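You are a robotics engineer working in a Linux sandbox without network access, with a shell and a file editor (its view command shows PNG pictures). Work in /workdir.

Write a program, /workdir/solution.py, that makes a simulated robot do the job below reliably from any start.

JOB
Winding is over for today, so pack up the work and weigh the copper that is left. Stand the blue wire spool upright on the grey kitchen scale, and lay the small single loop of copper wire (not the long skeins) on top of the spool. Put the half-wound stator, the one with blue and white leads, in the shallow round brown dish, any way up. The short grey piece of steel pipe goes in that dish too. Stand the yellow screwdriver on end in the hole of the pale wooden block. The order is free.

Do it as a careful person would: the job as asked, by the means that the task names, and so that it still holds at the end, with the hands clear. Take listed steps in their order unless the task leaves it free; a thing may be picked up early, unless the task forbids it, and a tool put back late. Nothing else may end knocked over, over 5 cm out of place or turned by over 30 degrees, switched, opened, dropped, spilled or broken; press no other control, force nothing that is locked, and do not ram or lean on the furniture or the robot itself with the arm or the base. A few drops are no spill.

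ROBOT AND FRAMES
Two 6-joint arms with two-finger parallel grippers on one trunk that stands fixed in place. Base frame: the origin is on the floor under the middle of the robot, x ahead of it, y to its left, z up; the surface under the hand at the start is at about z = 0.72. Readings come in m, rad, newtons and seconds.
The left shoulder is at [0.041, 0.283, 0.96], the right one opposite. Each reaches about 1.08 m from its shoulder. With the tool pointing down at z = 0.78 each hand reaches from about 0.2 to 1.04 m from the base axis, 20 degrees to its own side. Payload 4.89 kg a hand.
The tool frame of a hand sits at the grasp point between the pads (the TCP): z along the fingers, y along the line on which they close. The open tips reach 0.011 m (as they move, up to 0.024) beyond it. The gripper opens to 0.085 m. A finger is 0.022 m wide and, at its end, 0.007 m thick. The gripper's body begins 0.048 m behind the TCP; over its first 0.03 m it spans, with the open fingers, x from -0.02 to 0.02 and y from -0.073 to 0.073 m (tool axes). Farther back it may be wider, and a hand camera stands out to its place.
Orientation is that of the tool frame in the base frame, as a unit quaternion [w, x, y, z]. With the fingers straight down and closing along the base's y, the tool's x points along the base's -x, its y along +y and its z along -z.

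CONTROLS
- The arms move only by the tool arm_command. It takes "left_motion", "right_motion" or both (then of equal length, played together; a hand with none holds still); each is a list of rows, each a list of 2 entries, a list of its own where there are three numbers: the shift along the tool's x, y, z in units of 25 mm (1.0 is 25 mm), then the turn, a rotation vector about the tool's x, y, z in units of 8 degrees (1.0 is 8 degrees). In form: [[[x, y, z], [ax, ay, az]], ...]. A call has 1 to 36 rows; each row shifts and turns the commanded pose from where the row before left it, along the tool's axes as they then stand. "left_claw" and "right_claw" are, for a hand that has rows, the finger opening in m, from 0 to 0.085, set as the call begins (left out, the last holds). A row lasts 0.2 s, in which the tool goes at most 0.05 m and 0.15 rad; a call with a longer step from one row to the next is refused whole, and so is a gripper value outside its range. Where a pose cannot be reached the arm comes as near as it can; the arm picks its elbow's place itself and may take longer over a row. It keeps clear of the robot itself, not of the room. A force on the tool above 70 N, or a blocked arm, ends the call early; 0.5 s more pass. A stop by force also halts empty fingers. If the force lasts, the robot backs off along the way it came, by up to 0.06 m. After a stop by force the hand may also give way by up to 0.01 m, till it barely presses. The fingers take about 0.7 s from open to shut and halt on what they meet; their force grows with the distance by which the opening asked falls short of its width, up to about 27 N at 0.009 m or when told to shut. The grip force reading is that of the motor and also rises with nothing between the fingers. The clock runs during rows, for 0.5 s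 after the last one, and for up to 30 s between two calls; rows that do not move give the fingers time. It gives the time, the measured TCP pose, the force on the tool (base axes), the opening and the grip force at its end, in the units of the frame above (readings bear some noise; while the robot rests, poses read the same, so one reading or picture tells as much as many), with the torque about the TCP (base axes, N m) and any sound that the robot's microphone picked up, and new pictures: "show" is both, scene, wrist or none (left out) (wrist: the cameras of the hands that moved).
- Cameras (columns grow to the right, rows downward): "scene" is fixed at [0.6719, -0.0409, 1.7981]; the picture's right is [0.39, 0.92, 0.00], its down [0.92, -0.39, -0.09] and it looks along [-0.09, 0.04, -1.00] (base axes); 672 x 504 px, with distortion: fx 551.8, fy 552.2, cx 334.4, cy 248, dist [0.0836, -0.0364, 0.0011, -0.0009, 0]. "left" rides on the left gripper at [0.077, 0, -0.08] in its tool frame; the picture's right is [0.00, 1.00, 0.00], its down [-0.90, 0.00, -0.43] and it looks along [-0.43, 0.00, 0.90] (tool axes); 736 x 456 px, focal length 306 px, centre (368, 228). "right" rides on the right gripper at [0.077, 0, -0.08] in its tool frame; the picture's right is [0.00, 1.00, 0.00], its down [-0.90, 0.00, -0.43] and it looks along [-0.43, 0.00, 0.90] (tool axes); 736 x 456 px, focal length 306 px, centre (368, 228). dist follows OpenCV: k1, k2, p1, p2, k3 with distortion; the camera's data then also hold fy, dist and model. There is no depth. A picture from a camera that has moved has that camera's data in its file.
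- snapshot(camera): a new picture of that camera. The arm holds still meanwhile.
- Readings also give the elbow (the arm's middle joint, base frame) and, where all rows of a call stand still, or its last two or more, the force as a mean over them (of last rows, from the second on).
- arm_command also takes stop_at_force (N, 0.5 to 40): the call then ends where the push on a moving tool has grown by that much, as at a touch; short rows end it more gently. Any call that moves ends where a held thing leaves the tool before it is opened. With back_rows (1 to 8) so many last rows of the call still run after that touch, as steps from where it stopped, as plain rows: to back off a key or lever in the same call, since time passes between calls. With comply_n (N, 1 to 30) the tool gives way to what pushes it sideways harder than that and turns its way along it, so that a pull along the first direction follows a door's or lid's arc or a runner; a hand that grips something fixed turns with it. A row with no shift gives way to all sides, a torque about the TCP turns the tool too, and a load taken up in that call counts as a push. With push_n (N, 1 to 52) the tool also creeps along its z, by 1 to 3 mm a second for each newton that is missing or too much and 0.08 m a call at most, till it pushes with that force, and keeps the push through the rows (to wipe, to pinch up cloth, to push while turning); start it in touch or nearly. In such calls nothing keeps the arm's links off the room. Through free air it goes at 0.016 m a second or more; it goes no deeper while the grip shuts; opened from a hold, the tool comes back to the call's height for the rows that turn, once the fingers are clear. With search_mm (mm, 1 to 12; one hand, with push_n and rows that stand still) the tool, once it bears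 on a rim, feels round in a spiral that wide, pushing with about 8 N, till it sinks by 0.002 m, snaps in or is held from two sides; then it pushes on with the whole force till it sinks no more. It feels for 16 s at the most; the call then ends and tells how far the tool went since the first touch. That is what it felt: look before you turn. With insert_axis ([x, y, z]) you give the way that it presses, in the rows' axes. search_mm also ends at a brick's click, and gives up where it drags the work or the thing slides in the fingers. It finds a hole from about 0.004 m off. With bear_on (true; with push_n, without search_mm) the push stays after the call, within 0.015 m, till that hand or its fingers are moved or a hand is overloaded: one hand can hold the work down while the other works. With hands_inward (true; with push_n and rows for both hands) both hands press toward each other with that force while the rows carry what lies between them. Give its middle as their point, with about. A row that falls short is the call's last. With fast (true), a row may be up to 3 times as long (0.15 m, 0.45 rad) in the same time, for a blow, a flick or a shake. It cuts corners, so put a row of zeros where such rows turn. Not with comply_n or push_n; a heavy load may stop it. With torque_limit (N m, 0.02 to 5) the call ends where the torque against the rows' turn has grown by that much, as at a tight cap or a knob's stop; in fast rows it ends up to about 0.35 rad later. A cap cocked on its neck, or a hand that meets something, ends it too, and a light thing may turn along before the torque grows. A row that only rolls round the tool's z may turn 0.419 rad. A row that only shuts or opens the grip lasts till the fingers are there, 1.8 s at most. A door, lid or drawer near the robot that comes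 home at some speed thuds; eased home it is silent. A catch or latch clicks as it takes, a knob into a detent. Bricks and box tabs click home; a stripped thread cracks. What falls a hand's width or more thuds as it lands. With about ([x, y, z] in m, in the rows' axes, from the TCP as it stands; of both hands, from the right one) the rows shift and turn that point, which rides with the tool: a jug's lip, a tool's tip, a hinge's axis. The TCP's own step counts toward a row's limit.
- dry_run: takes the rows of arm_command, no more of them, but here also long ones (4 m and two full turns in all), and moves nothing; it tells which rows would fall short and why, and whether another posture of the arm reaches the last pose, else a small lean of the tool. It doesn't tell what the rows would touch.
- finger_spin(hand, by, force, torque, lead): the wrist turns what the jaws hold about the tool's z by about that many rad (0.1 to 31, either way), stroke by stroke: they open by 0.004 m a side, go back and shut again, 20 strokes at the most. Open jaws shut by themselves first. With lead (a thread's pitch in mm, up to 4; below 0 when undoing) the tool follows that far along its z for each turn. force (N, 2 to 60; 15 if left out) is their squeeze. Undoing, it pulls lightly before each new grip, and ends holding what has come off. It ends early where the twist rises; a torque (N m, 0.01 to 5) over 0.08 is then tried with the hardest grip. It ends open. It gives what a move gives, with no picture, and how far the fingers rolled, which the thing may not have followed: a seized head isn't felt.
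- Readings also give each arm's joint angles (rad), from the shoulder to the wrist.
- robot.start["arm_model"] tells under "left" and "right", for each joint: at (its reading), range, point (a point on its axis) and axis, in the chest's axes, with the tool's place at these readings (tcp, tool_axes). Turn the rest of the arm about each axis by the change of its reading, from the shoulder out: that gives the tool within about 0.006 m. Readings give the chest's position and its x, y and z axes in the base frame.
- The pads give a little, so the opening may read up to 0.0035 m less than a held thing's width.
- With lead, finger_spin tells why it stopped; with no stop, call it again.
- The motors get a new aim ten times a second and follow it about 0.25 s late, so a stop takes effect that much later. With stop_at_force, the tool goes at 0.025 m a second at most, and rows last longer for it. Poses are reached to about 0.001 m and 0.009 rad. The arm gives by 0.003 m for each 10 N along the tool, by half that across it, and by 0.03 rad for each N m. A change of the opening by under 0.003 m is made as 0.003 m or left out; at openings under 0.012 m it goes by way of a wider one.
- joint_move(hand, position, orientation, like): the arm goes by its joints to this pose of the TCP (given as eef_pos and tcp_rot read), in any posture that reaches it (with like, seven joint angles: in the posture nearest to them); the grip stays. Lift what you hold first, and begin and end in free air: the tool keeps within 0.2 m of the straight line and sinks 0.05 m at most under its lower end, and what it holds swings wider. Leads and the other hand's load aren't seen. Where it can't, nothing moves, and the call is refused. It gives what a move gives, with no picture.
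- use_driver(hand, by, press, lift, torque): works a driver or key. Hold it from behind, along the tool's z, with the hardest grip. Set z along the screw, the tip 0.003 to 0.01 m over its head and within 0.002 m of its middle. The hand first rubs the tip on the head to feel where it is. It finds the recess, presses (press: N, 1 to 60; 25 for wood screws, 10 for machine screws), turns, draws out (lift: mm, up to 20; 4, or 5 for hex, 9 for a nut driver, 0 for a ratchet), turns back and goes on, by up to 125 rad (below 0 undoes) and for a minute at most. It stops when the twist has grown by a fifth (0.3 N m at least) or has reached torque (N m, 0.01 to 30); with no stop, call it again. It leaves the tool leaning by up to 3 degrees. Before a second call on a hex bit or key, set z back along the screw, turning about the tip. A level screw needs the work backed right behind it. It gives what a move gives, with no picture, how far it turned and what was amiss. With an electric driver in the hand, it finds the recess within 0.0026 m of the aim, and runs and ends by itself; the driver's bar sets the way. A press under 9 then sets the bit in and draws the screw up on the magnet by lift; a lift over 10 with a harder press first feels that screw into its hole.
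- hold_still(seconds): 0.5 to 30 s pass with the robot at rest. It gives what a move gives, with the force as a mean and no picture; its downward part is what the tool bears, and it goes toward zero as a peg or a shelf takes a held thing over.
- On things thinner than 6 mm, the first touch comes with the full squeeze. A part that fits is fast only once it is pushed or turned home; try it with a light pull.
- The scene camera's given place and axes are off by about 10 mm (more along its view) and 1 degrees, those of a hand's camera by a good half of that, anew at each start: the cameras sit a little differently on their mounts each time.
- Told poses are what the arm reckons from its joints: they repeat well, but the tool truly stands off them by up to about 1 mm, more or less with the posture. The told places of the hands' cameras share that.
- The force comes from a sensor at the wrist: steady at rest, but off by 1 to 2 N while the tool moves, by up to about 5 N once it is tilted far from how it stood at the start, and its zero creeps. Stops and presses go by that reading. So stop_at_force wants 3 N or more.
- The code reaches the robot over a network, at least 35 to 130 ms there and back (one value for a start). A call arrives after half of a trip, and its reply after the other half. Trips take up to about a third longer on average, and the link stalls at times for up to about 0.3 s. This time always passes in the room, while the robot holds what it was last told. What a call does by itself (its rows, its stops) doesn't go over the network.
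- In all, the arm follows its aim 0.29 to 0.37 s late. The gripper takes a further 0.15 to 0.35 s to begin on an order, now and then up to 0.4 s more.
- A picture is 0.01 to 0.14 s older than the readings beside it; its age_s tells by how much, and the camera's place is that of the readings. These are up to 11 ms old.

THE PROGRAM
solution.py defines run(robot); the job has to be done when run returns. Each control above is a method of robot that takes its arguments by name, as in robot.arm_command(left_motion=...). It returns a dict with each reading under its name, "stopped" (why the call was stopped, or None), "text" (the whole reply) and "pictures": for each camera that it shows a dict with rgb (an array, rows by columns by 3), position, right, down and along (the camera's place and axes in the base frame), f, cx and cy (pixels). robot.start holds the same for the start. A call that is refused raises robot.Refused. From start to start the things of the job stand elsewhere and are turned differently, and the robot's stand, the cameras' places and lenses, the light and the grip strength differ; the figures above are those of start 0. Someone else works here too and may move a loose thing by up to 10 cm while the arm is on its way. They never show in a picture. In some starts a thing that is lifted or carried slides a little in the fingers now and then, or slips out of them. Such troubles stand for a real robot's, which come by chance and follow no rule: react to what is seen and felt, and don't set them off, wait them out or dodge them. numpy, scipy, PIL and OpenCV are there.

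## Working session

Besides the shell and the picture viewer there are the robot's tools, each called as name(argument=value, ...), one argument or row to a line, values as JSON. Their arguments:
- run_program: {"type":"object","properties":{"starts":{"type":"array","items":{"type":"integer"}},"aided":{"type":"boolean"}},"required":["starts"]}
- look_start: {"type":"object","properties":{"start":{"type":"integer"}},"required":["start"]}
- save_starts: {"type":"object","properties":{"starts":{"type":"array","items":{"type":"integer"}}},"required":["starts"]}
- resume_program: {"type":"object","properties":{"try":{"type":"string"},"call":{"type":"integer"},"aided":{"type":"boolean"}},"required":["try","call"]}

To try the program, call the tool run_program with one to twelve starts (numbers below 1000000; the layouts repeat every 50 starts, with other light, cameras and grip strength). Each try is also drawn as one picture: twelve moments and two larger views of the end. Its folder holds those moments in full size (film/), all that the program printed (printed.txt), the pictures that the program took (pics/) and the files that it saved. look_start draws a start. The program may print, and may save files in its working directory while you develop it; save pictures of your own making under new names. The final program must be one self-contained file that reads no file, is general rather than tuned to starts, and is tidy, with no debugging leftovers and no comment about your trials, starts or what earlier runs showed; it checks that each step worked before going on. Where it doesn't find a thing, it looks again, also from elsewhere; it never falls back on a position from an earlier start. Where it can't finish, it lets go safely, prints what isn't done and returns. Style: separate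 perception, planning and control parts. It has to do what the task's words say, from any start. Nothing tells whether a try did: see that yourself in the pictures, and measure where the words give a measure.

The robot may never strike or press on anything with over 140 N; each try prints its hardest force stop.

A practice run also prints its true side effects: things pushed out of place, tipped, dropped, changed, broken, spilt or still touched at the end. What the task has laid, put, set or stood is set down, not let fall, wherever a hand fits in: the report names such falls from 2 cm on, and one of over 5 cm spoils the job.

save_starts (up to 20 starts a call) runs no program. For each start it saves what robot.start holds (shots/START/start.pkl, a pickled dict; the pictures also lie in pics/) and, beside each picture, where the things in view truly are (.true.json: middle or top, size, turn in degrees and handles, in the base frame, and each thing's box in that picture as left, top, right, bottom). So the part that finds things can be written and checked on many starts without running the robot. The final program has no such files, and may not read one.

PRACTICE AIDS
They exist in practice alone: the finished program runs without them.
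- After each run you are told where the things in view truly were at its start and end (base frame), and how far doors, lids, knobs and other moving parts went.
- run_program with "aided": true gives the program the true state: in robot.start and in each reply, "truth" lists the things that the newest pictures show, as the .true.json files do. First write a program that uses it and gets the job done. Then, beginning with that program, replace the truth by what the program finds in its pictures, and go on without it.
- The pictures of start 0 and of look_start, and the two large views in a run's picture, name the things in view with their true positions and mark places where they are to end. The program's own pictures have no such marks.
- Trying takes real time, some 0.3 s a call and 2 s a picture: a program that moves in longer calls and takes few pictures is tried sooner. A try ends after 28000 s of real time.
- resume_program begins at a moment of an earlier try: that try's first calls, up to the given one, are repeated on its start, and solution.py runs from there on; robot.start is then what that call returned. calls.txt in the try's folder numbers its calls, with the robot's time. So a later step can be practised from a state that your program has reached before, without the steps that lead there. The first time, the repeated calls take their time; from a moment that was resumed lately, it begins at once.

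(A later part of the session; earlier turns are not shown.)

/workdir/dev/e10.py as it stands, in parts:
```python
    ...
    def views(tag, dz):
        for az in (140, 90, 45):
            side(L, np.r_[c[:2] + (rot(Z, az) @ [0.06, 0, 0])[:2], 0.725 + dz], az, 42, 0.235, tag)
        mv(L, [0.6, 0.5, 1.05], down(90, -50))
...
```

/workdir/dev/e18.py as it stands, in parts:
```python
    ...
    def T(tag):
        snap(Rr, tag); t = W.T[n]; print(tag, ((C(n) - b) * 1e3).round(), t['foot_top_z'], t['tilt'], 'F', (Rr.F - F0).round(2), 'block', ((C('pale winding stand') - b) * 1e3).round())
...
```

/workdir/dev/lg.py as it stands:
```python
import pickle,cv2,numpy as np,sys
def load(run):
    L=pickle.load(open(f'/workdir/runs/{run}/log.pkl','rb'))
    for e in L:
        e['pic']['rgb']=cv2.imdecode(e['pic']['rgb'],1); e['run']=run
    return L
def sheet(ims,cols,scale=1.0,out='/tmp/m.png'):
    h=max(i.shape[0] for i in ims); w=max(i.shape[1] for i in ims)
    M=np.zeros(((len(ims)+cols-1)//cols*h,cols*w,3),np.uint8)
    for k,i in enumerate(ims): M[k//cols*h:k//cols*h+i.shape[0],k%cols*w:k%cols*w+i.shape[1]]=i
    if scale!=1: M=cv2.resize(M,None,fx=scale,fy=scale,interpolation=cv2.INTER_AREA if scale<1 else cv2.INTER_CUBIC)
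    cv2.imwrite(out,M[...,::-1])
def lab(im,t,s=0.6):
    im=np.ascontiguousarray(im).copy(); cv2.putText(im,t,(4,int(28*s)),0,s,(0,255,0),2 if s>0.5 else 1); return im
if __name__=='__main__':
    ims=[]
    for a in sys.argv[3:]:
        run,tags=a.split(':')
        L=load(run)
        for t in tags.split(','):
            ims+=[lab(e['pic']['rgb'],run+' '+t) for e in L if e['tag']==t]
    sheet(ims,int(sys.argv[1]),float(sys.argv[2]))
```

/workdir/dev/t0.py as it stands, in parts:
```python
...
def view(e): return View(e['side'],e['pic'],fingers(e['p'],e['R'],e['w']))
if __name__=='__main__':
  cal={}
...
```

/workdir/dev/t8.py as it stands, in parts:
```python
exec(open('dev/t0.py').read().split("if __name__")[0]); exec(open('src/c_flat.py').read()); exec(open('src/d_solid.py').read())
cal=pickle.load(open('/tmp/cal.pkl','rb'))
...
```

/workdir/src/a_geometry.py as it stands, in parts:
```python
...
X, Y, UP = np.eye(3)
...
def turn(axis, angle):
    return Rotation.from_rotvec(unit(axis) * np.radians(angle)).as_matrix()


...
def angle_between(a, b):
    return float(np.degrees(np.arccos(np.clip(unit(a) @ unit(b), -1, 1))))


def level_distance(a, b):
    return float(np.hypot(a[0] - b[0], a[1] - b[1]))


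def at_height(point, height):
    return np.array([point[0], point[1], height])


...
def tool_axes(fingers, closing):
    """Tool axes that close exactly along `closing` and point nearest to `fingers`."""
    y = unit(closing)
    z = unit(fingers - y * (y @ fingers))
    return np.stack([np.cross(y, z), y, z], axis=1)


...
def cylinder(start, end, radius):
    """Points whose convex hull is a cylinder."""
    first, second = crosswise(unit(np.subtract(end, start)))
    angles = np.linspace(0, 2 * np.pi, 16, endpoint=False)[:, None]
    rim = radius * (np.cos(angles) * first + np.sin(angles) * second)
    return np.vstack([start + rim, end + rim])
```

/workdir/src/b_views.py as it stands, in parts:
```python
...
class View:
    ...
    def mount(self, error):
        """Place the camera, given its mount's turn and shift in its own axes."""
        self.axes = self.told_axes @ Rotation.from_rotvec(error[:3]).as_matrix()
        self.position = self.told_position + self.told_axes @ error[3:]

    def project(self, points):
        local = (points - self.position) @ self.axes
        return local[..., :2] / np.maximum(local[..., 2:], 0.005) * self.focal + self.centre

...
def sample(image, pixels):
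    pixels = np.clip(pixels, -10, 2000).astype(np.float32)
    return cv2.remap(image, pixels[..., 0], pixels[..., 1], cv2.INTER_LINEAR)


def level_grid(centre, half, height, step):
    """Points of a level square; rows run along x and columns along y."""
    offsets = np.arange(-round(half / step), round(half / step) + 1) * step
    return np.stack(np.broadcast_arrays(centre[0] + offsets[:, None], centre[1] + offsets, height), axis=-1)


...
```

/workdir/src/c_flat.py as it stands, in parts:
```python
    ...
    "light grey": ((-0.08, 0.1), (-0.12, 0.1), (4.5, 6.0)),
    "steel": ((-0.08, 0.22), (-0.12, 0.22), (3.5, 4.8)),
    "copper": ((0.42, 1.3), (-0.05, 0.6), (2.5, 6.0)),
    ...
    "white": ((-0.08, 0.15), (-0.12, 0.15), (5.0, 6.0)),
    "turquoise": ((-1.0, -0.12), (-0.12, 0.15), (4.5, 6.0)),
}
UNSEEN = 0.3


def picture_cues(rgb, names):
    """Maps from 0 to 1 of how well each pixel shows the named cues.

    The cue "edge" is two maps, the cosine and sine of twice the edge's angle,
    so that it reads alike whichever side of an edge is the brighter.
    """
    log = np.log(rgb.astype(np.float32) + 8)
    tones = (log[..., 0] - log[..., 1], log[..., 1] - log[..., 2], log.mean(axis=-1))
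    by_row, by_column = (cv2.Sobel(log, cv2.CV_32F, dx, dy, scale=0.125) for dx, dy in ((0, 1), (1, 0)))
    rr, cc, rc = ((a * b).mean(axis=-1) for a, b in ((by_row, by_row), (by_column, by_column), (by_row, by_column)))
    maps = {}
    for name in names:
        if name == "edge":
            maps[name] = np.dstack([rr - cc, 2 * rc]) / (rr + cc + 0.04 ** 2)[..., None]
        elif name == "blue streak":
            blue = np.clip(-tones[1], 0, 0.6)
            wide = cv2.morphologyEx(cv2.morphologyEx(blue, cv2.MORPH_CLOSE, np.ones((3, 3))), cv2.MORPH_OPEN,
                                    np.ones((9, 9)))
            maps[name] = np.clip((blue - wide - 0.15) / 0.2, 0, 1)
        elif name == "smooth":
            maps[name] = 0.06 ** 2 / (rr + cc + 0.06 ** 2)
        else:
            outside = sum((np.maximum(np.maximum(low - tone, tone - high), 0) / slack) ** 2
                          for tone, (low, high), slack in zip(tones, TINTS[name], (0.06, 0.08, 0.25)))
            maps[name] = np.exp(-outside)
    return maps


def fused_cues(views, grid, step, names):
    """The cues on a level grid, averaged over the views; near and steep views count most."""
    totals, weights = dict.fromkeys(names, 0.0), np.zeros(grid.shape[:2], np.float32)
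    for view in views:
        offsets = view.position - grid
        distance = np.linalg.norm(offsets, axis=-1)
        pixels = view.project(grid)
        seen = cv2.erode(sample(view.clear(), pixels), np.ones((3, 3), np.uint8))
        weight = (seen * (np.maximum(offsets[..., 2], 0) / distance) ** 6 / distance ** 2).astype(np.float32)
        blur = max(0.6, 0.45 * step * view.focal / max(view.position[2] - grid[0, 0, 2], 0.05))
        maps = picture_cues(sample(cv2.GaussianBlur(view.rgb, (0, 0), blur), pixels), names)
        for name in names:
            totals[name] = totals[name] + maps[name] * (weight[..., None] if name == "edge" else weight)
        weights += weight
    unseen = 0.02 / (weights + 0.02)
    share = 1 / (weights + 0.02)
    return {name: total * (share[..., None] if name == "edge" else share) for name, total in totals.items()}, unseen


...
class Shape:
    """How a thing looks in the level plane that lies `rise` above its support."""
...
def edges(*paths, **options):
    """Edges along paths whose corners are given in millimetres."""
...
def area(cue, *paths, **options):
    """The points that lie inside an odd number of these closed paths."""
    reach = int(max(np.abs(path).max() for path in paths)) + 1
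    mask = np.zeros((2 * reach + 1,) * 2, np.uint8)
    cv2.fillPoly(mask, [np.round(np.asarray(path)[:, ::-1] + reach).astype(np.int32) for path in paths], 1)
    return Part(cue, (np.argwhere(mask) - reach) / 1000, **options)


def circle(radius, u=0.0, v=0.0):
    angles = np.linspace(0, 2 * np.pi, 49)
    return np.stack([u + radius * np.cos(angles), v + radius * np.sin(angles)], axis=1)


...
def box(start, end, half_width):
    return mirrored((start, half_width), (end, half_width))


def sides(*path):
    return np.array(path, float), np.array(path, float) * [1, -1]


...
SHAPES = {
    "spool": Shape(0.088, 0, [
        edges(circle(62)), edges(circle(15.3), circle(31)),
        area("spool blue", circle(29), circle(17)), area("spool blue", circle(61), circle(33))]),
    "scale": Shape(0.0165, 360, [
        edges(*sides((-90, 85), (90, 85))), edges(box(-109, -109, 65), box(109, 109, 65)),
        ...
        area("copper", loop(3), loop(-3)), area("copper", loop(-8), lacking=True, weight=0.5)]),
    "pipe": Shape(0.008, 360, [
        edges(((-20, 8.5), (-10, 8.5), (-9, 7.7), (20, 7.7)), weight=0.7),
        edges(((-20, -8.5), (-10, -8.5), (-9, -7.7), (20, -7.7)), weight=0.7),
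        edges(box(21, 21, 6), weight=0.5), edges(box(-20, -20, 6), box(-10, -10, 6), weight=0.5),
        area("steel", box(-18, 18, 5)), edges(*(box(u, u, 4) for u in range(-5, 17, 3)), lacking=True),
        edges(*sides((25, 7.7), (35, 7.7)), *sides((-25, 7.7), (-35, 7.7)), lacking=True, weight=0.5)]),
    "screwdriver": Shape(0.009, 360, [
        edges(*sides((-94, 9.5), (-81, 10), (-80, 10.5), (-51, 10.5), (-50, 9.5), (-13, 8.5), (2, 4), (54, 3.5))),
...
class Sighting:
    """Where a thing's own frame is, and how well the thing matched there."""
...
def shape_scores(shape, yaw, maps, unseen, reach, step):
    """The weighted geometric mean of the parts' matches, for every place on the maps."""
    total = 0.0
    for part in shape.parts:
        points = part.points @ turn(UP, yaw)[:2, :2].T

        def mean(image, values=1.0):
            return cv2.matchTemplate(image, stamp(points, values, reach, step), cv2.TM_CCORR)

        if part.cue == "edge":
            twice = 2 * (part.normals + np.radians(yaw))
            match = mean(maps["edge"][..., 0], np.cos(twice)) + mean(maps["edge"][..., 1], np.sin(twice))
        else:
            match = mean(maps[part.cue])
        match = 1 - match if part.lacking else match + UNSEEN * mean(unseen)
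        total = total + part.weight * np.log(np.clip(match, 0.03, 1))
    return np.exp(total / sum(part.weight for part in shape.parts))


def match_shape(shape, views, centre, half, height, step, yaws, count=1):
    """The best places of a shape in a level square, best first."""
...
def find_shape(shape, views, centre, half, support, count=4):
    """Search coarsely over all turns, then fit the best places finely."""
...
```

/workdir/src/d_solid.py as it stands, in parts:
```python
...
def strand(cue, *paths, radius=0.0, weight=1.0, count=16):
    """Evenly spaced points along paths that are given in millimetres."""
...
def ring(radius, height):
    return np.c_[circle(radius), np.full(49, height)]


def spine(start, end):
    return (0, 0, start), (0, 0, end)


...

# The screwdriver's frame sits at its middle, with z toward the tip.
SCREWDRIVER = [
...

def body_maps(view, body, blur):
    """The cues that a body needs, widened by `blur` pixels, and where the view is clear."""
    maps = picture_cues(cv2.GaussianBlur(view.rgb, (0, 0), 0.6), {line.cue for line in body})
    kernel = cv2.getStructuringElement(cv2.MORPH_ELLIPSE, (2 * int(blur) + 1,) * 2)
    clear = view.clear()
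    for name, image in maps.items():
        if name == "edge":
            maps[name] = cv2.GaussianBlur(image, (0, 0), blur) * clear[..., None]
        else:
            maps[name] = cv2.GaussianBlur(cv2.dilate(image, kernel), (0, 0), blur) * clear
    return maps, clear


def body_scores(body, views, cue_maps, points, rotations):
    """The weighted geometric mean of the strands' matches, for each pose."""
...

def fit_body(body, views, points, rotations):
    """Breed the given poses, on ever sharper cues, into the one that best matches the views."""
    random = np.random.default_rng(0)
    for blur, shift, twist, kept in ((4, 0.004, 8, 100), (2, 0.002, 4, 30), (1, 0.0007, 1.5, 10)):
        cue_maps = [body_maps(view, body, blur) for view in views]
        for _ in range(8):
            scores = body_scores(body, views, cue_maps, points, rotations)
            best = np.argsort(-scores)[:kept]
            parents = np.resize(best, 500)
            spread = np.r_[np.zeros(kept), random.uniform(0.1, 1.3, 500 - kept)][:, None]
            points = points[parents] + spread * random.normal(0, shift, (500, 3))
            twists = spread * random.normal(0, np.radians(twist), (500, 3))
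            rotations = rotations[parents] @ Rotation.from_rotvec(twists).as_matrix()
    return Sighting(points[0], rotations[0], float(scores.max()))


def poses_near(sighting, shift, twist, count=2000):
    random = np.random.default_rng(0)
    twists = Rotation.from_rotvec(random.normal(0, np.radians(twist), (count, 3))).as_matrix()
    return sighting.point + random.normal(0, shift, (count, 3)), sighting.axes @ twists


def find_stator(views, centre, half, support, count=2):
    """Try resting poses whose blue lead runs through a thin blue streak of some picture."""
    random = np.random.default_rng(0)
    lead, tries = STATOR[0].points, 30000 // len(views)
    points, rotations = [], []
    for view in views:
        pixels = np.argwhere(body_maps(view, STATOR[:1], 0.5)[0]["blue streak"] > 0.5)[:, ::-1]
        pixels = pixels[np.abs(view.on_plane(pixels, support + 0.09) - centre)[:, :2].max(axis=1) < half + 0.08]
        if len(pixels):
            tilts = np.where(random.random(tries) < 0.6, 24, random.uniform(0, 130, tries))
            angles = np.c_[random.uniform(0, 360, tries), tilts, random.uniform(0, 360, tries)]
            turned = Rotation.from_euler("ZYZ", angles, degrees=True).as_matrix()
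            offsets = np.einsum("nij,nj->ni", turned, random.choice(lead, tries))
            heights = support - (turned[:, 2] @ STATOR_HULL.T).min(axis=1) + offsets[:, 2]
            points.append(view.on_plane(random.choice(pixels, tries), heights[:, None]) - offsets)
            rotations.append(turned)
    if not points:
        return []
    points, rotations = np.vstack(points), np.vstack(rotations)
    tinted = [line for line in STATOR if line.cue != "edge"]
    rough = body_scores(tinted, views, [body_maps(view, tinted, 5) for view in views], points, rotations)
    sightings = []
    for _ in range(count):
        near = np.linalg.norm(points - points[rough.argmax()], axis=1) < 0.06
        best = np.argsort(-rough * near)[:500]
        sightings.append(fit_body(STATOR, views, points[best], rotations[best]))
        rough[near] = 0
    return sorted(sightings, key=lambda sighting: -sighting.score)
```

View /tmp/m.png

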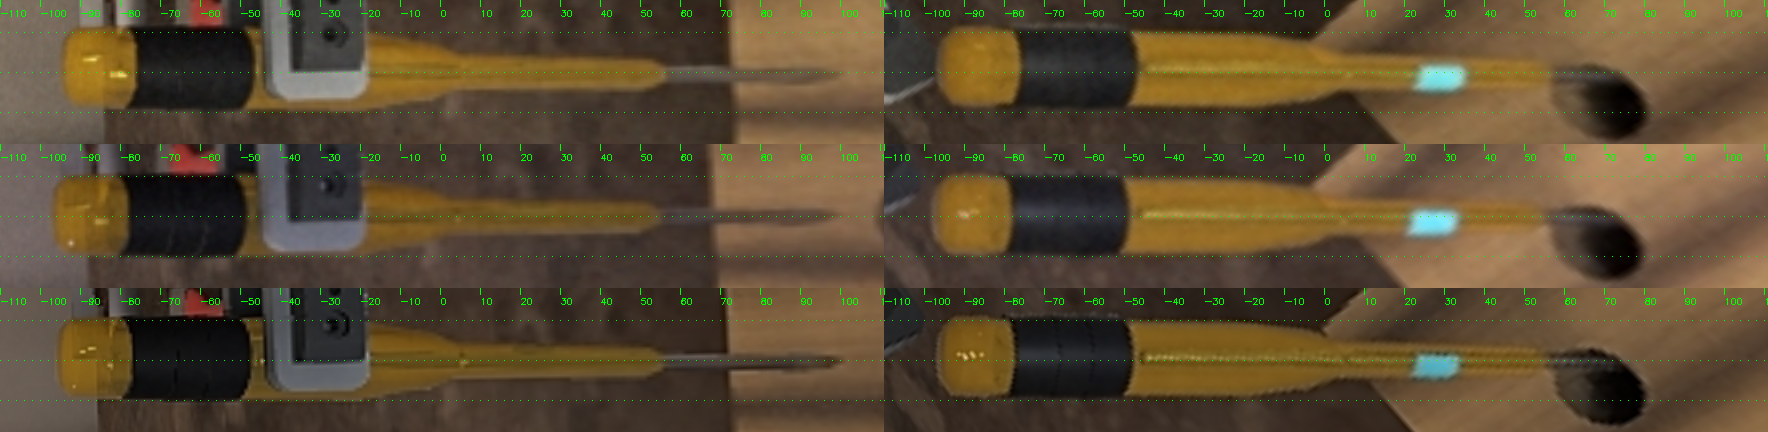

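```bash
cd /workdir; python3 - <<'EOF'
s=open('src/d_solid.py').read()
a=s.index("# The screwdriver's frame"); b=s.index("def body_maps")
s=s[:a]+'''# The screwdriver's frame sits at its tip, with z toward the handle.
SCREWDRIVER = [
    strand("black", spine(150, 173), count=6), strand("amber", spine(179, 191), spine(100, 144), count=6),
    strand("edge", spine(148, 177), radius=10.2, count=6), strand("edge", spine(112, 145), radius=9.4, count=6),
    strand("edge", spine(44, 92), radius=3.7, count=8), strand("edge", spine(3, 40), radius=1.8, count=8)]


'''+s[b:]
s=s.replace('''def fit_body(body, views, points, rotations):
    """Breed the given poses, on ever sharper cues, into the one that best matches the views."""''','''def fit_body(body, views, points, rotations, shifts=(1, 1, 1), twists=(1, 1, 1)):
    """Breed the given poses, on ever sharper cues, into the one that best matches the views.

    `shifts` and `twists` tell along and about which of its own axes the body is free.
    """''')
s=s.replace('''            points = points[parents] + spread * random.normal(0, shift, (500, 3))
            twists = spread * random.normal(0, np.radians(twist), (500, 3))
            rotations = rotations[parents] @ Rotation.from_rotvec(twists).as_matrix()
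''','''            points, rotations = scattered(points[parents], rotations[parents], random,
                                          spread * shift * shifts, spread * twist * twists)
''')
a=s.index("def poses_near"); b=s.index("def find_stator")
s=s[:a]+s[b:]
s=s.replace('''def fit_body(''','''def scattered(points, rotations, random, shift, twist):
    """The poses, each shifted and twisted at random in its own axes."""
    shifts, twists = random.normal(size=(2, len(points), 3))
    return (points + np.einsum("nij,nj->ni", rotations, shifts * shift),
            rotations @ Rotation.from_rotvec(twists * twist, degrees=True).as_matrix())


def fit_body(''')
s+='''

def find_held_screwdriver(views, expected):
    """The fingers keep it in their middle plane, in which it may have slid or swung."""
    points, rotations = scattered(np.tile(expected.point, (4000, 1)), np.tile(expected.axes, (4000, 1, 1)),
                                  np.random.default_rng(0), (0.02, 0, 0.012), (0, 9, 0))
    return fit_body(SCREWDRIVER, views, points, rotations, shifts=(1, 0, 1), twists=(0, 1, 0))


def find_standing_screwdriver(views, pivot):
    """The best match among the leans at which its shaft runs through `pivot`, inside the bore."""
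    leans = itertools.product(range(0, 360, 3), np.arange(0, 36, 1.5), (0,))
    rotations = np.repeat(Rotation.from_euler("ZYZ", list(leans), degrees=True).as_matrix(), 3, axis=0)
    points = pivot - rotations[:, :, 2] * np.resize([0.014, 0.018, 0.022], len(rotations))[:, None]
    scores = body_scores(SCREWDRIVER, views, [body_maps(view, SCREWDRIVER, 1.5) for view in views], points, rotations)
    return Sighting(points[scores.argmax()], rotations[scores.argmax()], float(scores.max()))
'''
open('src/d_solid.py','w').write(s)
s=open('src/c_flat.py').read()
s=s.replace('''    "turquoise": ((-1.0, -0.12), (-0.12, 0.15), (4.5, 6.0)),
''','')
open('src/c_flat.py','w').write(s)
EOF
cat > dev/t7.py <<'EOF'
exec(open('dev/t0.py').read().split("if __name__")[0]); exec(open('src/c_flat.py').read()); exec(open('src/d_solid.py').read())
cal=pickle.load(open('/tmp/cal.pkl','rb'))
NAME={'spool':'blue wire spool','scale':'kitchen scale','dish':'ceiling fan cover','block':'pale winding stand','loop':'small copper coil','pipe':'pipe drift','screwdriver':'taped screwdriver'}
def get(L,m,tags):
    E=[e for e in L if e['tag'] in tags]; V=[view(e) for e in E]
    for v in V: v.mount(m[v.side])
    return E,V
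LL={r:load(r) for r in cal}
for r,L in LL.items():
    m,z=cal[r]; E,V=get(L,m,['sd_obs']); c=np.array(E[0]['truth']['taped screwdriver']['centre']); o=[e for e in L if e['tag']=='sd_over'][0]; b=np.array(E[0]['truth']['pale winding stand']['centre'])
    A=tool_axes(UP,o['R'][:,1]); s=find_held_screwdriver(V,Sighting(o['p']+o['R']@[-.137,0,.02],A))
    print(r,'held %.2f'%s.score,(s.point+s.axes[:,2]*.097-c)*1e3,s.axes[:,2]*57,end=' ')
    for t in ('sd_obs','sd_done'):
        s=find_standing_screwdriver(get(L,m,[t])[1],at_height(b,.748)); print(t,'%.2f %.0f'%(s.score,angle_between(s.axes[:,2],UP)),end=' ')
    print()
for k,tags,sup in (('pipe','pipe_a pipe_b',0),('pipe','pipe_pre',0),('pipe','pipe_done',.006),('dish','pipe_over',0),('dish','st_over',0),('dish','st_done',0),('screwdriver','sd_a sd_b',0),('screwdriver','sd_pre',0),('block','sd_obs',0),('block','sd_done',0),('spool','sp_a sp_b',0),('spool','sp_pre',0),('scale','sp_over',0),('scale','sp_done',0),('spool','sp_done',.018),('loop','co_a co_b',0),('loop','co_pre',0),('spool','co_over',.018),('loop','co_done',.106),('spool','co_done',.018)):
    print(k,tags,end=': ')
    for r,L in LL.items():
        m,z=cal[r]; E,V=get(L,m,tags.split())
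        if not E: continue
        c=np.array(E[-1]['truth'][NAME[k]]['centre']); p,R=E[-1]['p'],E[-1]['R']
        if tags=='st_over': V[0].blockers+=[cylinder(p-UP*.05,p-UP*.11,.058)]
        if tags=='sp_over': q=p-[0,.0365,0]; V[0].blockers+=[cylinder(q,q-UP*.09,.066)]
        S=find_shape(SHAPES[k],V,c,.12,z+sup); s=S[0]; f=[x for x in S if level_distance(x.point,s.point)>.015]
        print('%.2f (%.0f,%.0f) f%.2f'%(s.score,*((s.point-c)[:2]*1e3),f[0].score if f else 0),end=' | ')
    print()
EOF
python3 dev/t7.py; python3 -c "
import pickle;d=pickle.load(open('/workdir/shots/0/start.pkl','rb'));print([j['range'] for j in d['arm_model']['left']['joints']] if 'joints' in d['arm_model']['left'] else d['arm_model']['left'])"
```

```text
006_start1 held 0.59 [ 0.12  0.24 -6.7 ] [ 2.26 -0.08 56.96] sd_obs 0.24 30 sd_done 0.55 28 
006_start4 held 0.59 [ 0.08 -0.71 -4.19] [ 1.47 -0.07 56.98] sd_obs 0.25 30 sd_done 0.54 28 
006_start5 held 0.59 [-0.04  0.71 -5.47] [ 1.73 -0.23 56.97] sd_obs 0.28 34 sd_done 0.54 28 
006_start17 held 0.19 [-265.96 -175.5    89.46] [ 1.65  0.08 56.98] sd_obs 0.14 21 sd_done 0.14 16 
pipe pipe_a pipe_b: 0.71 (1,-2) f0.53 | 0.71 (1,0) f0.50 | 0.70 (0,-2) f0.53 | 0.71 (1,0) f0.53 | 
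pipe pipe_pre: 0.55 (-1,-6) f0.53 | 0.64 (3,0) f0.58 | 0.75 (1,-2) f0.56 | 0.55 (-14,9) f0.55 | 
pipe pipe_done: 0.58 (2,-1) f0.52 | 0.59 (2,-16) f0.55 | 0.58 (-2,17) f0.55 | 0.55 (0,-17) f0.54 | 
dish pipe_over: 0.63 (-1,-1) f0.49 | 0.60 (-1,0) f0.44 | 0.59 (-3,-1) f0.45 | 0.62 (0,0) f0.45 | 
dish st_over: 0.56 (-1,0) f0.40 | 0.57 (0,-1) f0.00 | 0.44 (0,-14) f0.43 | 0.54 (0,1) f0.39 | 
dish st_done: 0.77 (-1,-1) f0.00 | 0.85 (0,-1) f0.00 | 0.63 (-1,0) f0.49 | 0.72 (0,0) f0.49 | 
screwdriver sd_a sd_b: 0.55 (0,-1) f0.32 | 0.64 (0,0) f0.36 | 0.63 (-3,-1) f0.32 | 0.58 (0,1) f0.32 | 
screwdriver sd_pre: 0.86 (0,0) f0.46 | 0.87 (0,0) f0.51 | 0.85 (0,-1) f0.47 | 0.85 (1,1) f0.47 | 
block sd_obs: 0.83 (-1,-1) f0.42 | 0.81 (0,0) f0.41 | 0.81 (0,0) f0.42 | 0.84 (1,1) f0.41 | 
block sd_done: 0.78 (-1,-1) f0.44 | 0.78 (0,0) f0.41 | 0.76 (0,0) f0.45 | 0.84 (1,1) f0.42 | 
spool sp_a sp_b: 0.83 (-3,0) f0.32 | 0.85 (0,0) f0.30 | 0.85 (-1,1) f0.30 | 0.83 (-1,3) f0.32 | 
spool sp_pre: 0.77 (-3,1) f0.36 | 0.79 (0,0) f0.35 | 0.80 (-1,1) f0.34 | 0.80 (-1,2) f0.36 | 
scale sp_over: 0.48 (-2,0) f0.44 | 0.48 (0,0) f0.43 | 0.46 (-2,2) f0.43 | 0.47 (0,2) f0.44 | 
scale sp_done: 0.45 (-2,0) f0.45 | 0.43 (0,0) f0.39 | 
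spool sp_done: 0.82 (-3,1) f0.38 | 0.79 (-2,3) f0.33 | 
loop co_a co_b: 0.68 (1,0) f0.36 | 0.80 (1,1) f0.42 | 
loop co_pre: 0.64 (4,3) f0.40 | 0.82 (0,0) f0.47 | 
spool co_over: 0.77 (-3,0) f0.36 | 0.54 (-1,2) f0.32 | 
loop co_done: 0.48 (23,-101) f0.47 | 0.77 (-1,1) f0.44 | 
spool co_done: 0.85 (-2,0) f0.33 | 0.63 (-1,2) f0.30 | 
{'at': [0.13753, 0.07645, 0.0, 1.66731, 1.74428, 1.5708, 0.13788], 'range': [[-2.96706, 2.96706], [-1.65806, 1.95477], [0.0, 0.0], [0.03491, 2.86234], [-1.15192, 4.76475], [-2.96706, 2.96706], [-3.05433, 3.05433]], 'point': [[0.06, 0.42, 0.0], [0.0411, 0.2833, 0.0], [0.0411, 0.2833, 0.0], [0.0912, 0.4086, 0.4238], [0.4737, 0.3557, 0.3563], [0.4563, 0.2299, 0.3563], [0.5554, 0.2162, 0.2564]], 'axis': [[0.0, 0.0, -1.0], [0.137, 0.9906, 0.0], [0.0, 0.0, 0.0], [0.137, 0.9906, 0.0], [-0.137, -0.9906, 0.0], [0.9906, -0.137, 0.0005], [-0.0005, 0.0001, 1.0]], 'slides': [False, False, False, False, False, False, False], 'tcp': [0.5555, 0.2162, 0.1143], 'tool_axes': [[-1.0, -0.0004, -0.0005], [-0.0004, 1.0, -0.0001], [0.0005, -0.0001, -1.0]]}
```

```bash
cd /workdir; cat > dev/t9.py <<'EOF'
exec(open('dev/t0.py').read().split("if __name__")[0])
cal=pickle.load(open('/tmp/cal.pkl','rb'))
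ims=[]
for r in cal:
    L=load(r); m,z=cal[r]
    for tag in ('pipe_a','pipe_b','pipe_pre','pipe_done','survey3'):
        e=[e for e in L if e['tag']==tag][0]; v=view(e); v.mount(m[v.side]); c=np.array(e['truth']['pipe drift']['centre'])
        im=sample(v.rgb,v.project(level_grid(c,.045,c[2],.00025))); ims.append(lab(im,tag))
sheet(ims,5,1)
EOF
python3 dev/t9.py
```

```text
(no output)
```

View /tmp/m.png

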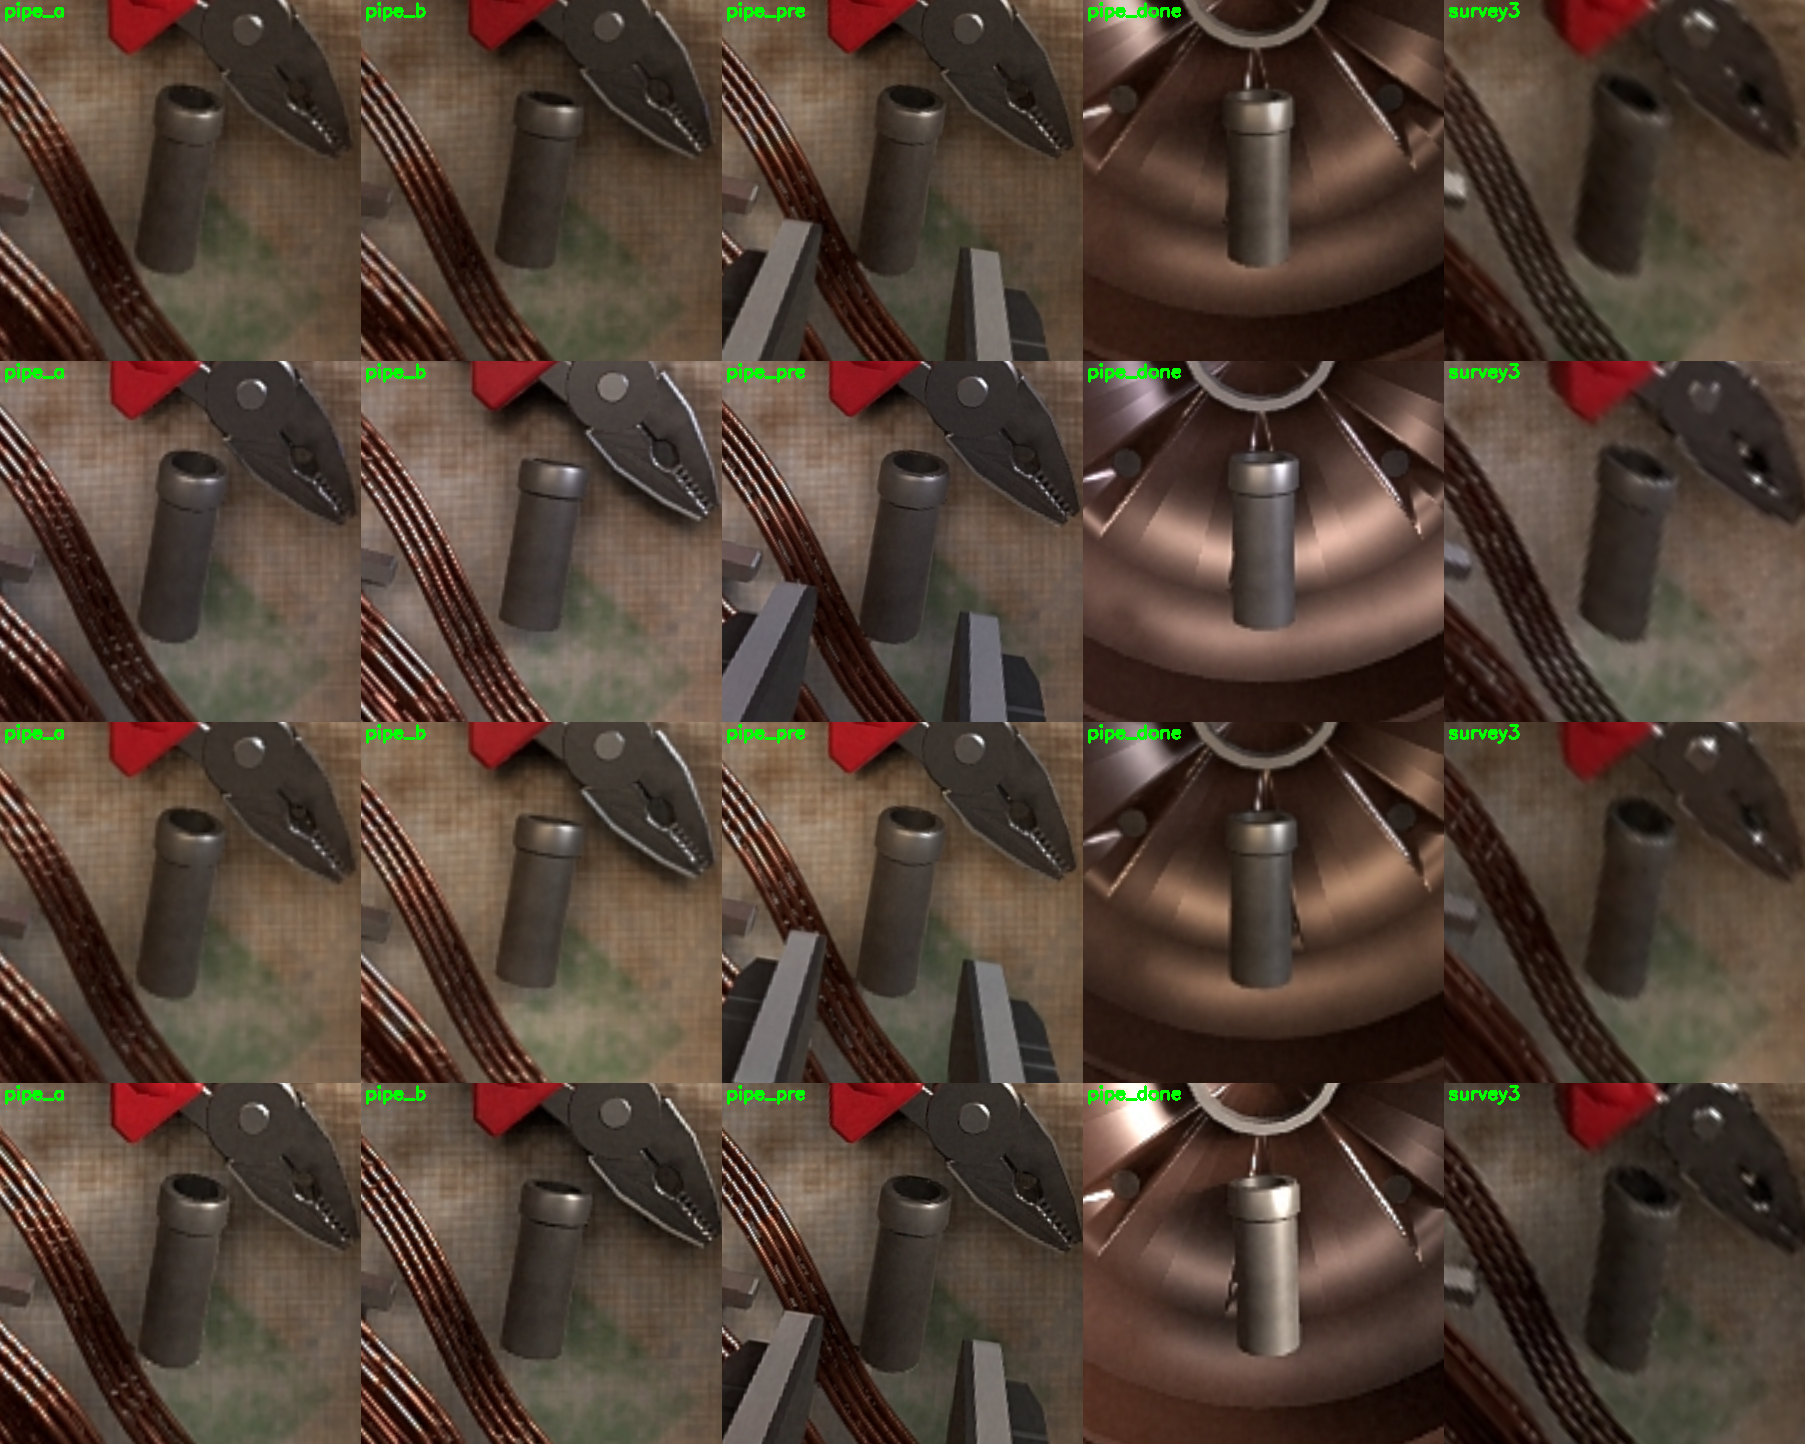

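```bash
cd /workdir; cat > dev/t10.py <<'EOF'
exec(open('dev/t7.py').read().split("for r,L in LL.items():")[0])
TINTS['steel']=((-0.08,0.22),(-0.12,0.22),(3.3,5.2))
def arch(r,z): return ring(r,z)[np.r_[38:48,0:11]]
PIPE=[strand("edge",spine(-9,19),radius=7.6,count=12,weight=1.5),strand("edge",spine(-19,-10),radius=8.4,count=5),
      strand("edge",arch(8,-20),count=8),strand("edge",arch(8,-10),count=8),strand("edge",arch(7.5,20),count=8),
      strand("steel",((7,0,-18),(7,0,18)),((5,5,-8),(5,5,18)),((5,-5,-8),(5,-5,18)),count=6),
      strand("smooth",((7,0,-6),(7,0,16)),count=6)]
def refine(V,s):
    out=[]
    for sg in (1,-1):
        A=np.stack([UP,np.cross(sg*s.axes[:,0],UP),sg*s.axes[:,0]],1)
        out.append((s.point,A))
    P=np.repeat([o[0] for o in out],500,0); A=np.repeat([o[1] for o in out],500,0)
    P,A=scattered(P,A,np.random.default_rng(0),(0.001,.002,.005),(5,0,0))
    return fit_body(PIPE,V,P,A,shifts=(.2,.5,.5),twists=(1,0,0))
if __name__=='__main__':
  for tags,sup,half in (('pipe_a pipe_b',0,.12),('pipe_pre',0,.12),('pipe_done',.006,.12),('survey0 survey1 survey2 survey3 survey4',0,.45)):
    print(tags)
    for r,L in LL.items():
        m,z=cal[r]; E,V=get(L,m,tags.split()); c=np.array(E[-1]['truth']['pipe drift']['centre']); t=time.time()
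        S=find_shape(SHAPES['pipe'],V,c if half<.2 else [.62,0],half,z+sup,4 if half<.2 else 8)
        S=sorted([refine(V,s) for s in S],key=lambda s:-s.score); s=S[0]; f=[x for x in S if level_distance(x.point,s.point)>.015][0]
        M=[body_maps(v,PIPE,1) for v in V]; ps=lambda s:np.array([body_scores([l],V,M,s.point[None],s.axes[None])[0]-.05 for l in PIPE])
        print('  %.1fs %.2f'%(time.time()-t,s.score),((s.point-c)*1e3).round(),ps(s),'f%.2f'%f.score,((f.point-c)*1e3).round(),ps(f))
EOF
python3 dev/t10.py
```

```text
pipe_a pipe_b
  2.8s 0.51 [-4. -1.  3.] [0.51 0.54 0.29 0.16 0.45 0.88 0.73] f0.37 [ -8. -20.  -5.] [0.3  0.49 0.09 0.17 0.14 0.9  0.84]
  2.8s 0.52 [-2.  1.  4.] [0.58 0.49 0.3  0.16 0.38 0.91 0.84] f0.30 [-29.  -2.  -3.] [0.22 0.36 0.   0.32 0.19 0.75 0.54]
  2.9s 0.50 [-3. -1.  4.] [0.57 0.47 0.3  0.11 0.42 0.9  0.82] f0.33 [ -7. 110.   5.] [0.26 0.24 0.19 0.12 0.16 0.76 0.7 ]
  2.9s 0.50 [-3.  1.  5.] [0.51 0.52 0.42 0.15 0.25 0.91 0.74] f0.37 [114.  -3.  -4.] [0.1  0.5  0.26 0.3  0.17 0.84 0.86]
pipe_pre
  1.9s 0.44 [-3. -0.  1.] [0.48 0.5  0.37 0.07 0.34 0.74 0.64] f0.36 [-19. -23.  -0.] [0.39 0.34 0.08 0.13 0.21 0.79 0.79]
  2.0s 0.48 [-2.  1.  2.] [0.55 0.49 0.32 0.11 0.35 0.84 0.73] f0.35 [ 13. 113.  -1.] [0.27 0.46 0.19 0.35 0.06 0.5  0.65]
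  2.0s 0.48 [-2. -1.  0.] [0.55 0.47 0.35 0.09 0.39 0.82 0.78] f0.42 [36.  6. -3.] [0.3  0.33 0.36 0.17 0.26 0.79 0.79]
  1.9s 0.48 [-2.  1.  5.] [0.5  0.52 0.36 0.09 0.38 0.84 0.72] f0.36 [104. -31.  -4.] [0.4  0.51 0.22 0.15 0.05 0.66 0.65]
pipe_done
  1.9s 0.39 [-2. -1.  0.] [0.54 0.66 0.23 0.   0.43 0.83 0.41] f0.37 [-52.  -7.   7.] [0.15 0.14 0.28 0.44 0.49 0.47 0.67]
  1.9s 0.44 [ -2. -16.   8.] [0.36 0.28 0.24 0.19 0.6  0.75 0.61] f0.40 [-1. 16. -2.] [0.38 0.   0.53 0.47 0.37 0.82 0.67]
  1.9s 0.42 [  0. -16.   4.] [0.36 0.28 0.27 0.26 0.53 0.45 0.54] f0.42 [-53.  -6.   8.] [0.2  0.23 0.29 0.48 0.49 0.52 0.69]
  1.9s 0.39 [-1. 16. -4.] [0.3  0.   0.6  0.53 0.32 0.78 0.66] f0.39 [ -2. -17.   7.] [0.32 0.19 0.15 0.21 0.57 0.61 0.67]
survey0 survey1 survey2 survey3 survey4
  23.4s 0.41 [-334.  375.    1.] [0.47 0.48 0.11 0.12 0.19 0.94 0.93] f0.40 [-1. -1. -1.] [0.47 0.39 0.4  0.   0.44 0.96 0.57]
  23.8s 0.47 [-637.   67.   -2.] [0.56 0.63 0.2  0.13 0.25 0.87 0.88] f0.44 [-0. -0.  0.] [0.51 0.43 0.44 0.   0.49 0.97 0.74]
  24.8s 0.46 [147. 443.   7.] [0.36 0.32 0.2  0.4  0.35 0.84 0.7 ] f0.41 [-2.  0.  1.] [0.45 0.4  0.4  0.   0.46 0.94 0.63]
  25.2s 0.40 [0. 0. 0.] [0.44 0.38 0.4  0.   0.48 0.96 0.55] f0.29 [-691.   -4.    3.] [0.1  0.28 0.27 0.03 0.21 0.84 0.8 ]
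```

```bash
cd /workdir; cat > dev/t11.py <<'EOF'
exec(open('dev/t7.py').read().split("for r,L in LL.items():")[0])
for r,L in LL.items():
    m,z=cal[r]
    for t in ('survey3','pipe_a','pipe_b','pipe_pre','pipe_done'):
        E,V=get(L,m,[t]); v=V[0]; tr=E[0]['truth']['pipe drift']; c=np.array(tr['centre']); A=turn(UP,tr['yaw'])
        def tone(path,*more):
            P=area('x',path,*more).points; q=v.project(c+np.c_[P,np.zeros(len(P))]@A.T); lg=np.log(sample(cv2.GaussianBlur(v.rgb,(0,0),1),q[None])[0].astype(float)+8)
            return np.percentile(np.c_[lg[:,0]-lg[:,1],lg[:,1]-lg[:,2],lg.mean(1)],[10,90],axis=0).T.ravel()
        print(r[9:],t,tone(box(-14,14,5)),tone(box(-30,30,16),box(-25,25,11)))
EOF
python3 dev/t11.py
```

```text
1 survey3 [0.15 0.26 0.14 0.27 3.45 4.01] [0.06 0.23 0.16 0.26 3.83 4.51]
1 pipe_a [0.12 0.21 0.11 0.2  3.77 4.21] [0.06 0.44 0.16 0.29 3.61 4.63]
1 pipe_b [0.12 0.21 0.11 0.2  3.71 4.13] [0.06 0.34 0.16 0.29 3.63 4.53]
1 pipe_pre [0.12 0.24 0.11 0.21 3.65 4.22] [0.05 0.53 0.14 0.31 3.43 4.45]
1 pipe_done [0.09 0.16 0.08 0.16 4.05 4.79] [0.27 0.45 0.18 0.27 3.53 4.51]
4 survey3 [0.12 0.21 0.06 0.17 3.73 4.08] [0.05 0.23 0.08 0.17 3.98 4.72]
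4 pipe_a [0.09 0.18 0.   0.13 3.89 4.34] [0.04 0.43 0.08 0.21 3.71 4.76]
4 pipe_b [0.08 0.19 0.   0.13 3.97 4.35] [0.04 0.31 0.08 0.2  3.88 4.81]
4 pipe_pre [0.08 0.2  0.   0.12 3.8  4.26] [0.03 0.61 0.05 0.26 3.35 4.78]
4 pipe_done [ 0.05  0.14 -0.03  0.11  4.19  4.74] [0.22 0.41 0.1  0.17 3.71 5.01]
5 survey3 [0.13 0.29 0.1  0.28 3.55 4.  ] [0.03 0.35 0.15 0.25 3.65 4.57]
5 pipe_a [0.09 0.2  0.08 0.21 3.87 4.27] [0.04 0.4  0.14 0.28 3.73 4.71]
5 pipe_b [0.08 0.18 0.07 0.19 4.06 4.35] [0.04 0.28 0.16 0.28 3.92 4.83]
5 pipe_pre [0.09 0.19 0.07 0.19 3.93 4.32] [0.02 0.47 0.11 0.3  3.6  4.74]
5 pipe_done [0.05 0.16 0.04 0.19 4.   4.52] [0.27 0.43 0.2  0.27 3.58 4.71]
17 survey3 [0.11 0.22 0.11 0.2  3.33 3.91] [0.05 0.31 0.12 0.2  3.66 4.34]
17 pipe_a [0.1  0.19 0.09 0.18 3.75 4.36] [0.04 0.48 0.12 0.25 3.65 4.66]
17 pipe_b [0.1  0.19 0.08 0.16 3.73 4.26] [0.02 0.37 0.11 0.25 3.59 4.6 ]
17 pipe_pre [0.1  0.19 0.09 0.16 3.63 4.27] [0.04 0.51 0.1  0.25 3.34 4.57]
17 pipe_done [0.08 0.18 0.08 0.14 3.87 5.19] [0.22 0.44 0.1  0.25 3.78 4.64]
```

```bash
cd /workdir; python3 - <<'EOF'
s=open('src/c_flat.py').read()
s=s.replace('''    "steel": ((-0.08, 0.22), (-0.12, 0.22), (3.5, 4.8)),''','''    "steel": ((-0.08, 0.2), (-0.12, 0.2), (3.5, 5.0)),''')
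s=s.replace('''    so that it reads alike whichever side of an edge is the brighter.
''','''    so that it reads alike whichever side of an edge is the brighter. The cue
    "step" is two maps too, the slope toward darker and cooler colour.
''')
s=s.replace('''        elif name == "blue streak":
''','''        elif name == "step":
            maps[name] = np.dstack([by_row @ STEELINESS, by_column @ STEELINESS])
        elif name == "blue streak":
''')
s=s.replace("UNSEEN = 0.3\n","STEELINESS = np.float32([-2.3, -0.3, 1.6])\nUNSEEN = 0.3\n")
s=s.replace('(weight[..., None] if name == "edge" else weight)','(weight[..., None] if maps[name].ndim == 3 else weight)')
s=s.replace('''    return {name: total * (share[..., None] if name == "edge" else share) for name, total in totals.items()}, unseen''','''    return {name: total * (share[..., None] if total.ndim == 3 else share) for name, total in totals.items()}, unseen''')
s=s.replace('''def circle(radius''','''def step_toward(angle, band, **options):
    """A band across which the colour gets darker or cooler, going toward `angle`."""
    part = area("step", band, **options)
    part.normals = np.full(len(part.points), np.radians(angle))
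    return part


def circle(radius''')
s=s.replace('''        else:
            match = mean(maps[part.cue])
''','''        elif part.cue == "step":
            angles = part.normals + np.radians(yaw)
            slope = mean(maps["step"][..., 0], np.cos(angles)) + mean(maps["step"][..., 1], np.sin(angles))
            match = np.tanh(slope * 0.02 / step)
        else:
            match = mean(maps[part.cue])
''')
a=s.index('    "pipe": Shape'); b=s.index('    "screwdriver": Shape')
s=s[:a]+'''    "pipe": Shape(0.008, 360, [
        edges(*sides((-20, 8.5), (-10, 8.5), (-9, 7.7), (20, 7.7)), weight=1.5),
        *(step_toward(-90 * side, box(u - 8, u + 8, 2) + (0, 8 * side), weight=0.5)
          for side in (1, -1) for u in (-10, 10)),
        step_toward(0, box(-25, -17, 5)), step_toward(180, box(17, 25, 5)),
        area("steel", box(-18, 18, 5)), edges(*(box(u, u, 4) for u in range(-5, 17, 3)), lacking=True)]),
'''+s[b:]
open('src/c_flat.py','w').write(s)
EOF
cat > dev/t10.py <<'EOF'
exec(open('dev/t7.py').read().split("for r,L in LL.items():")[0])
def parts(sh,V,s): return np.array([match_shape(Shape(sh.rise,360,[p]),V,s.point,0,s.point[2],.00075,[s.yaw])[0].score for p in sh.parts])
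if __name__=='__main__':
  for tags,sup,half in (('pipe_a pipe_b',0,.12),('pipe_pre',0,.12),('pipe_done',.006,.12),('survey0 survey1 survey2 survey3 survey4',0,.45)):
    print(tags)
    for r,L in LL.items():
        m,z=cal[r]; E,V=get(L,m,tags.split()); c=np.array(E[-1]['truth']['pipe drift']['centre']); t=time.time(); sh=SHAPES['pipe']
        S=find_shape(sh,V,c if half<.2 else [.62,0],half,z+sup,4 if half<.2 else 8)
        s=S[0]; f=[x for x in S if level_distance(x.point,s.point)>.015][0]
        print('  %.2f'%(s.score),((s.point-c)*1e3).round()[:2],round(s.yaw),parts(sh,V,s),'f%.2f'%f.score,((f.point-c)*1e3).round()[:2],parts(sh,V,f))
EOF
python3 dev/t10.py
```

```text
pipe_a pipe_b
  0.76 [-2.  0.] -8 [0.61 0.55 0.74 0.97 0.96 0.82 0.57 0.94 1.  ] f0.66 [-20.  28.] [0.36 0.92 0.76 0.91 0.48 0.78 0.54 0.92 1.  ]
  0.83 [1. 0.] -10 [0.72 0.96 0.9  0.97 0.98 0.54 0.82 1.   1.  ] f0.69 [-23.  32.] [0.27 0.69 0.6  0.99 0.94 0.92 0.74 0.99 1.  ]
  0.82 [ 1. -2.] -10 [0.7  0.97 0.86 0.97 0.96 0.56 0.81 0.95 1.  ] f0.69 [-20.  28.] [0.35 0.6  0.89 0.69 0.97 0.61 0.88 0.97 1.  ]
  0.72 [10. -2.] 169 [0.53 0.8  0.97 0.59 0.59 0.6  0.71 0.99 1.  ] f0.68 [-85. -16.] [0.32 1.   0.94 0.37 0.99 0.77 0.87 0.77 1.  ]
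pipe_pre
  0.67 [-1.  2.] 0 [0.4  0.76 0.83 0.95 0.67 0.94 0.37 0.94 1.  ] f0.67 [-20.  27.] [0.38 0.99 0.65 0.9  0.45 0.87 0.51 0.92 1.  ]
  0.82 [1. 0.] -8 [0.66 0.97 0.69 0.99 0.99 0.64 0.85 0.99 1.  ] f0.74 [-20.  28.] [0.39 1.   0.77 0.91 0.65 0.94 0.67 0.99 1.  ]
  0.80 [ 0. -1.] -10 [0.67 0.98 0.66 0.98 0.99 0.57 0.74 0.96 1.  ] f0.73 [-20.  28.] [0.36 1.   0.88 0.88 0.62 0.89 0.75 0.96 1.  ]
  0.72 [-84. -14.] 17 [0.39 1.   1.   0.33 1.   0.83 0.92 0.84 1.  ] f0.69 [10. -2.] [0.44 0.56 0.4  0.99 0.68 0.74 0.79 0.94 1.  ]
pipe_done
  0.59 [ 30. 121.] 19 [0.29 1.   0.61 0.57 0.92 0.75 0.81 0.37 1.  ] f0.59 [-2. -8.] [0.27 0.89 0.42 0.7  0.84 0.7  0.85 0.49 1.  ]
  0.66 [ 35. 102.] 15 [0.38 0.99 0.96 0.63 0.36 0.78 0.96 0.55 1.  ] f0.66 [ 13. 104.] [0.49 0.99 1.   0.86 0.38 0.46 0.77 0.64 1.  ]
  0.78 [-5. -1.] -2 [0.6  0.6  1.   0.48 1.   0.7  0.94 0.97 1.  ] f0.64 [-36. 123.] [0.47 0.98 0.93 0.76 1.   0.2  0.76 0.84 1.  ]
  0.65 [ 2. -9.] 19 [0.34 0.91 0.97 0.69 0.33 0.94 0.82 0.6  1.  ] f0.64 [-15. 117.] [0.67 1.   1.   1.   0.67 0.29 0.82 0.32 1.  ]
survey0 survey1 survey2 survey3 survey4
  0.74 [-3. -1.] -10 [0.56 0.49 0.67 0.97 0.95 0.76 0.68 0.87 1.  ] f0.74 [-198.   27.] [0.36 1.   0.86 0.96 0.99 0.98 0.98 0.54 1.  ]
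  0.80 [-2.  0.] -8 [0.66 0.76 0.9  0.98 0.98 0.71 0.63 0.98 1.  ] f0.78 [-320.  374.] [0.61 0.97 0.98 1.   1.   0.6  0.66 0.85 1.  ]
  0.81 [-3.  1.] -8 [0.6  0.91 0.84 0.97 0.96 0.88 0.67 0.93 1.  ] f0.77 [-198.   28.] [0.4  1.   0.97 0.95 0.99 0.95 0.98 0.65 1.  ]
  0.75 [-198.   27.] 11 [0.39 0.94 0.88 0.94 1.   0.99 0.97 0.57 1.  ] f0.68 [ -11. -139.] [0.54 0.98 0.82 0.99 0.77 0.87 0.25 0.87 1.  ]
```

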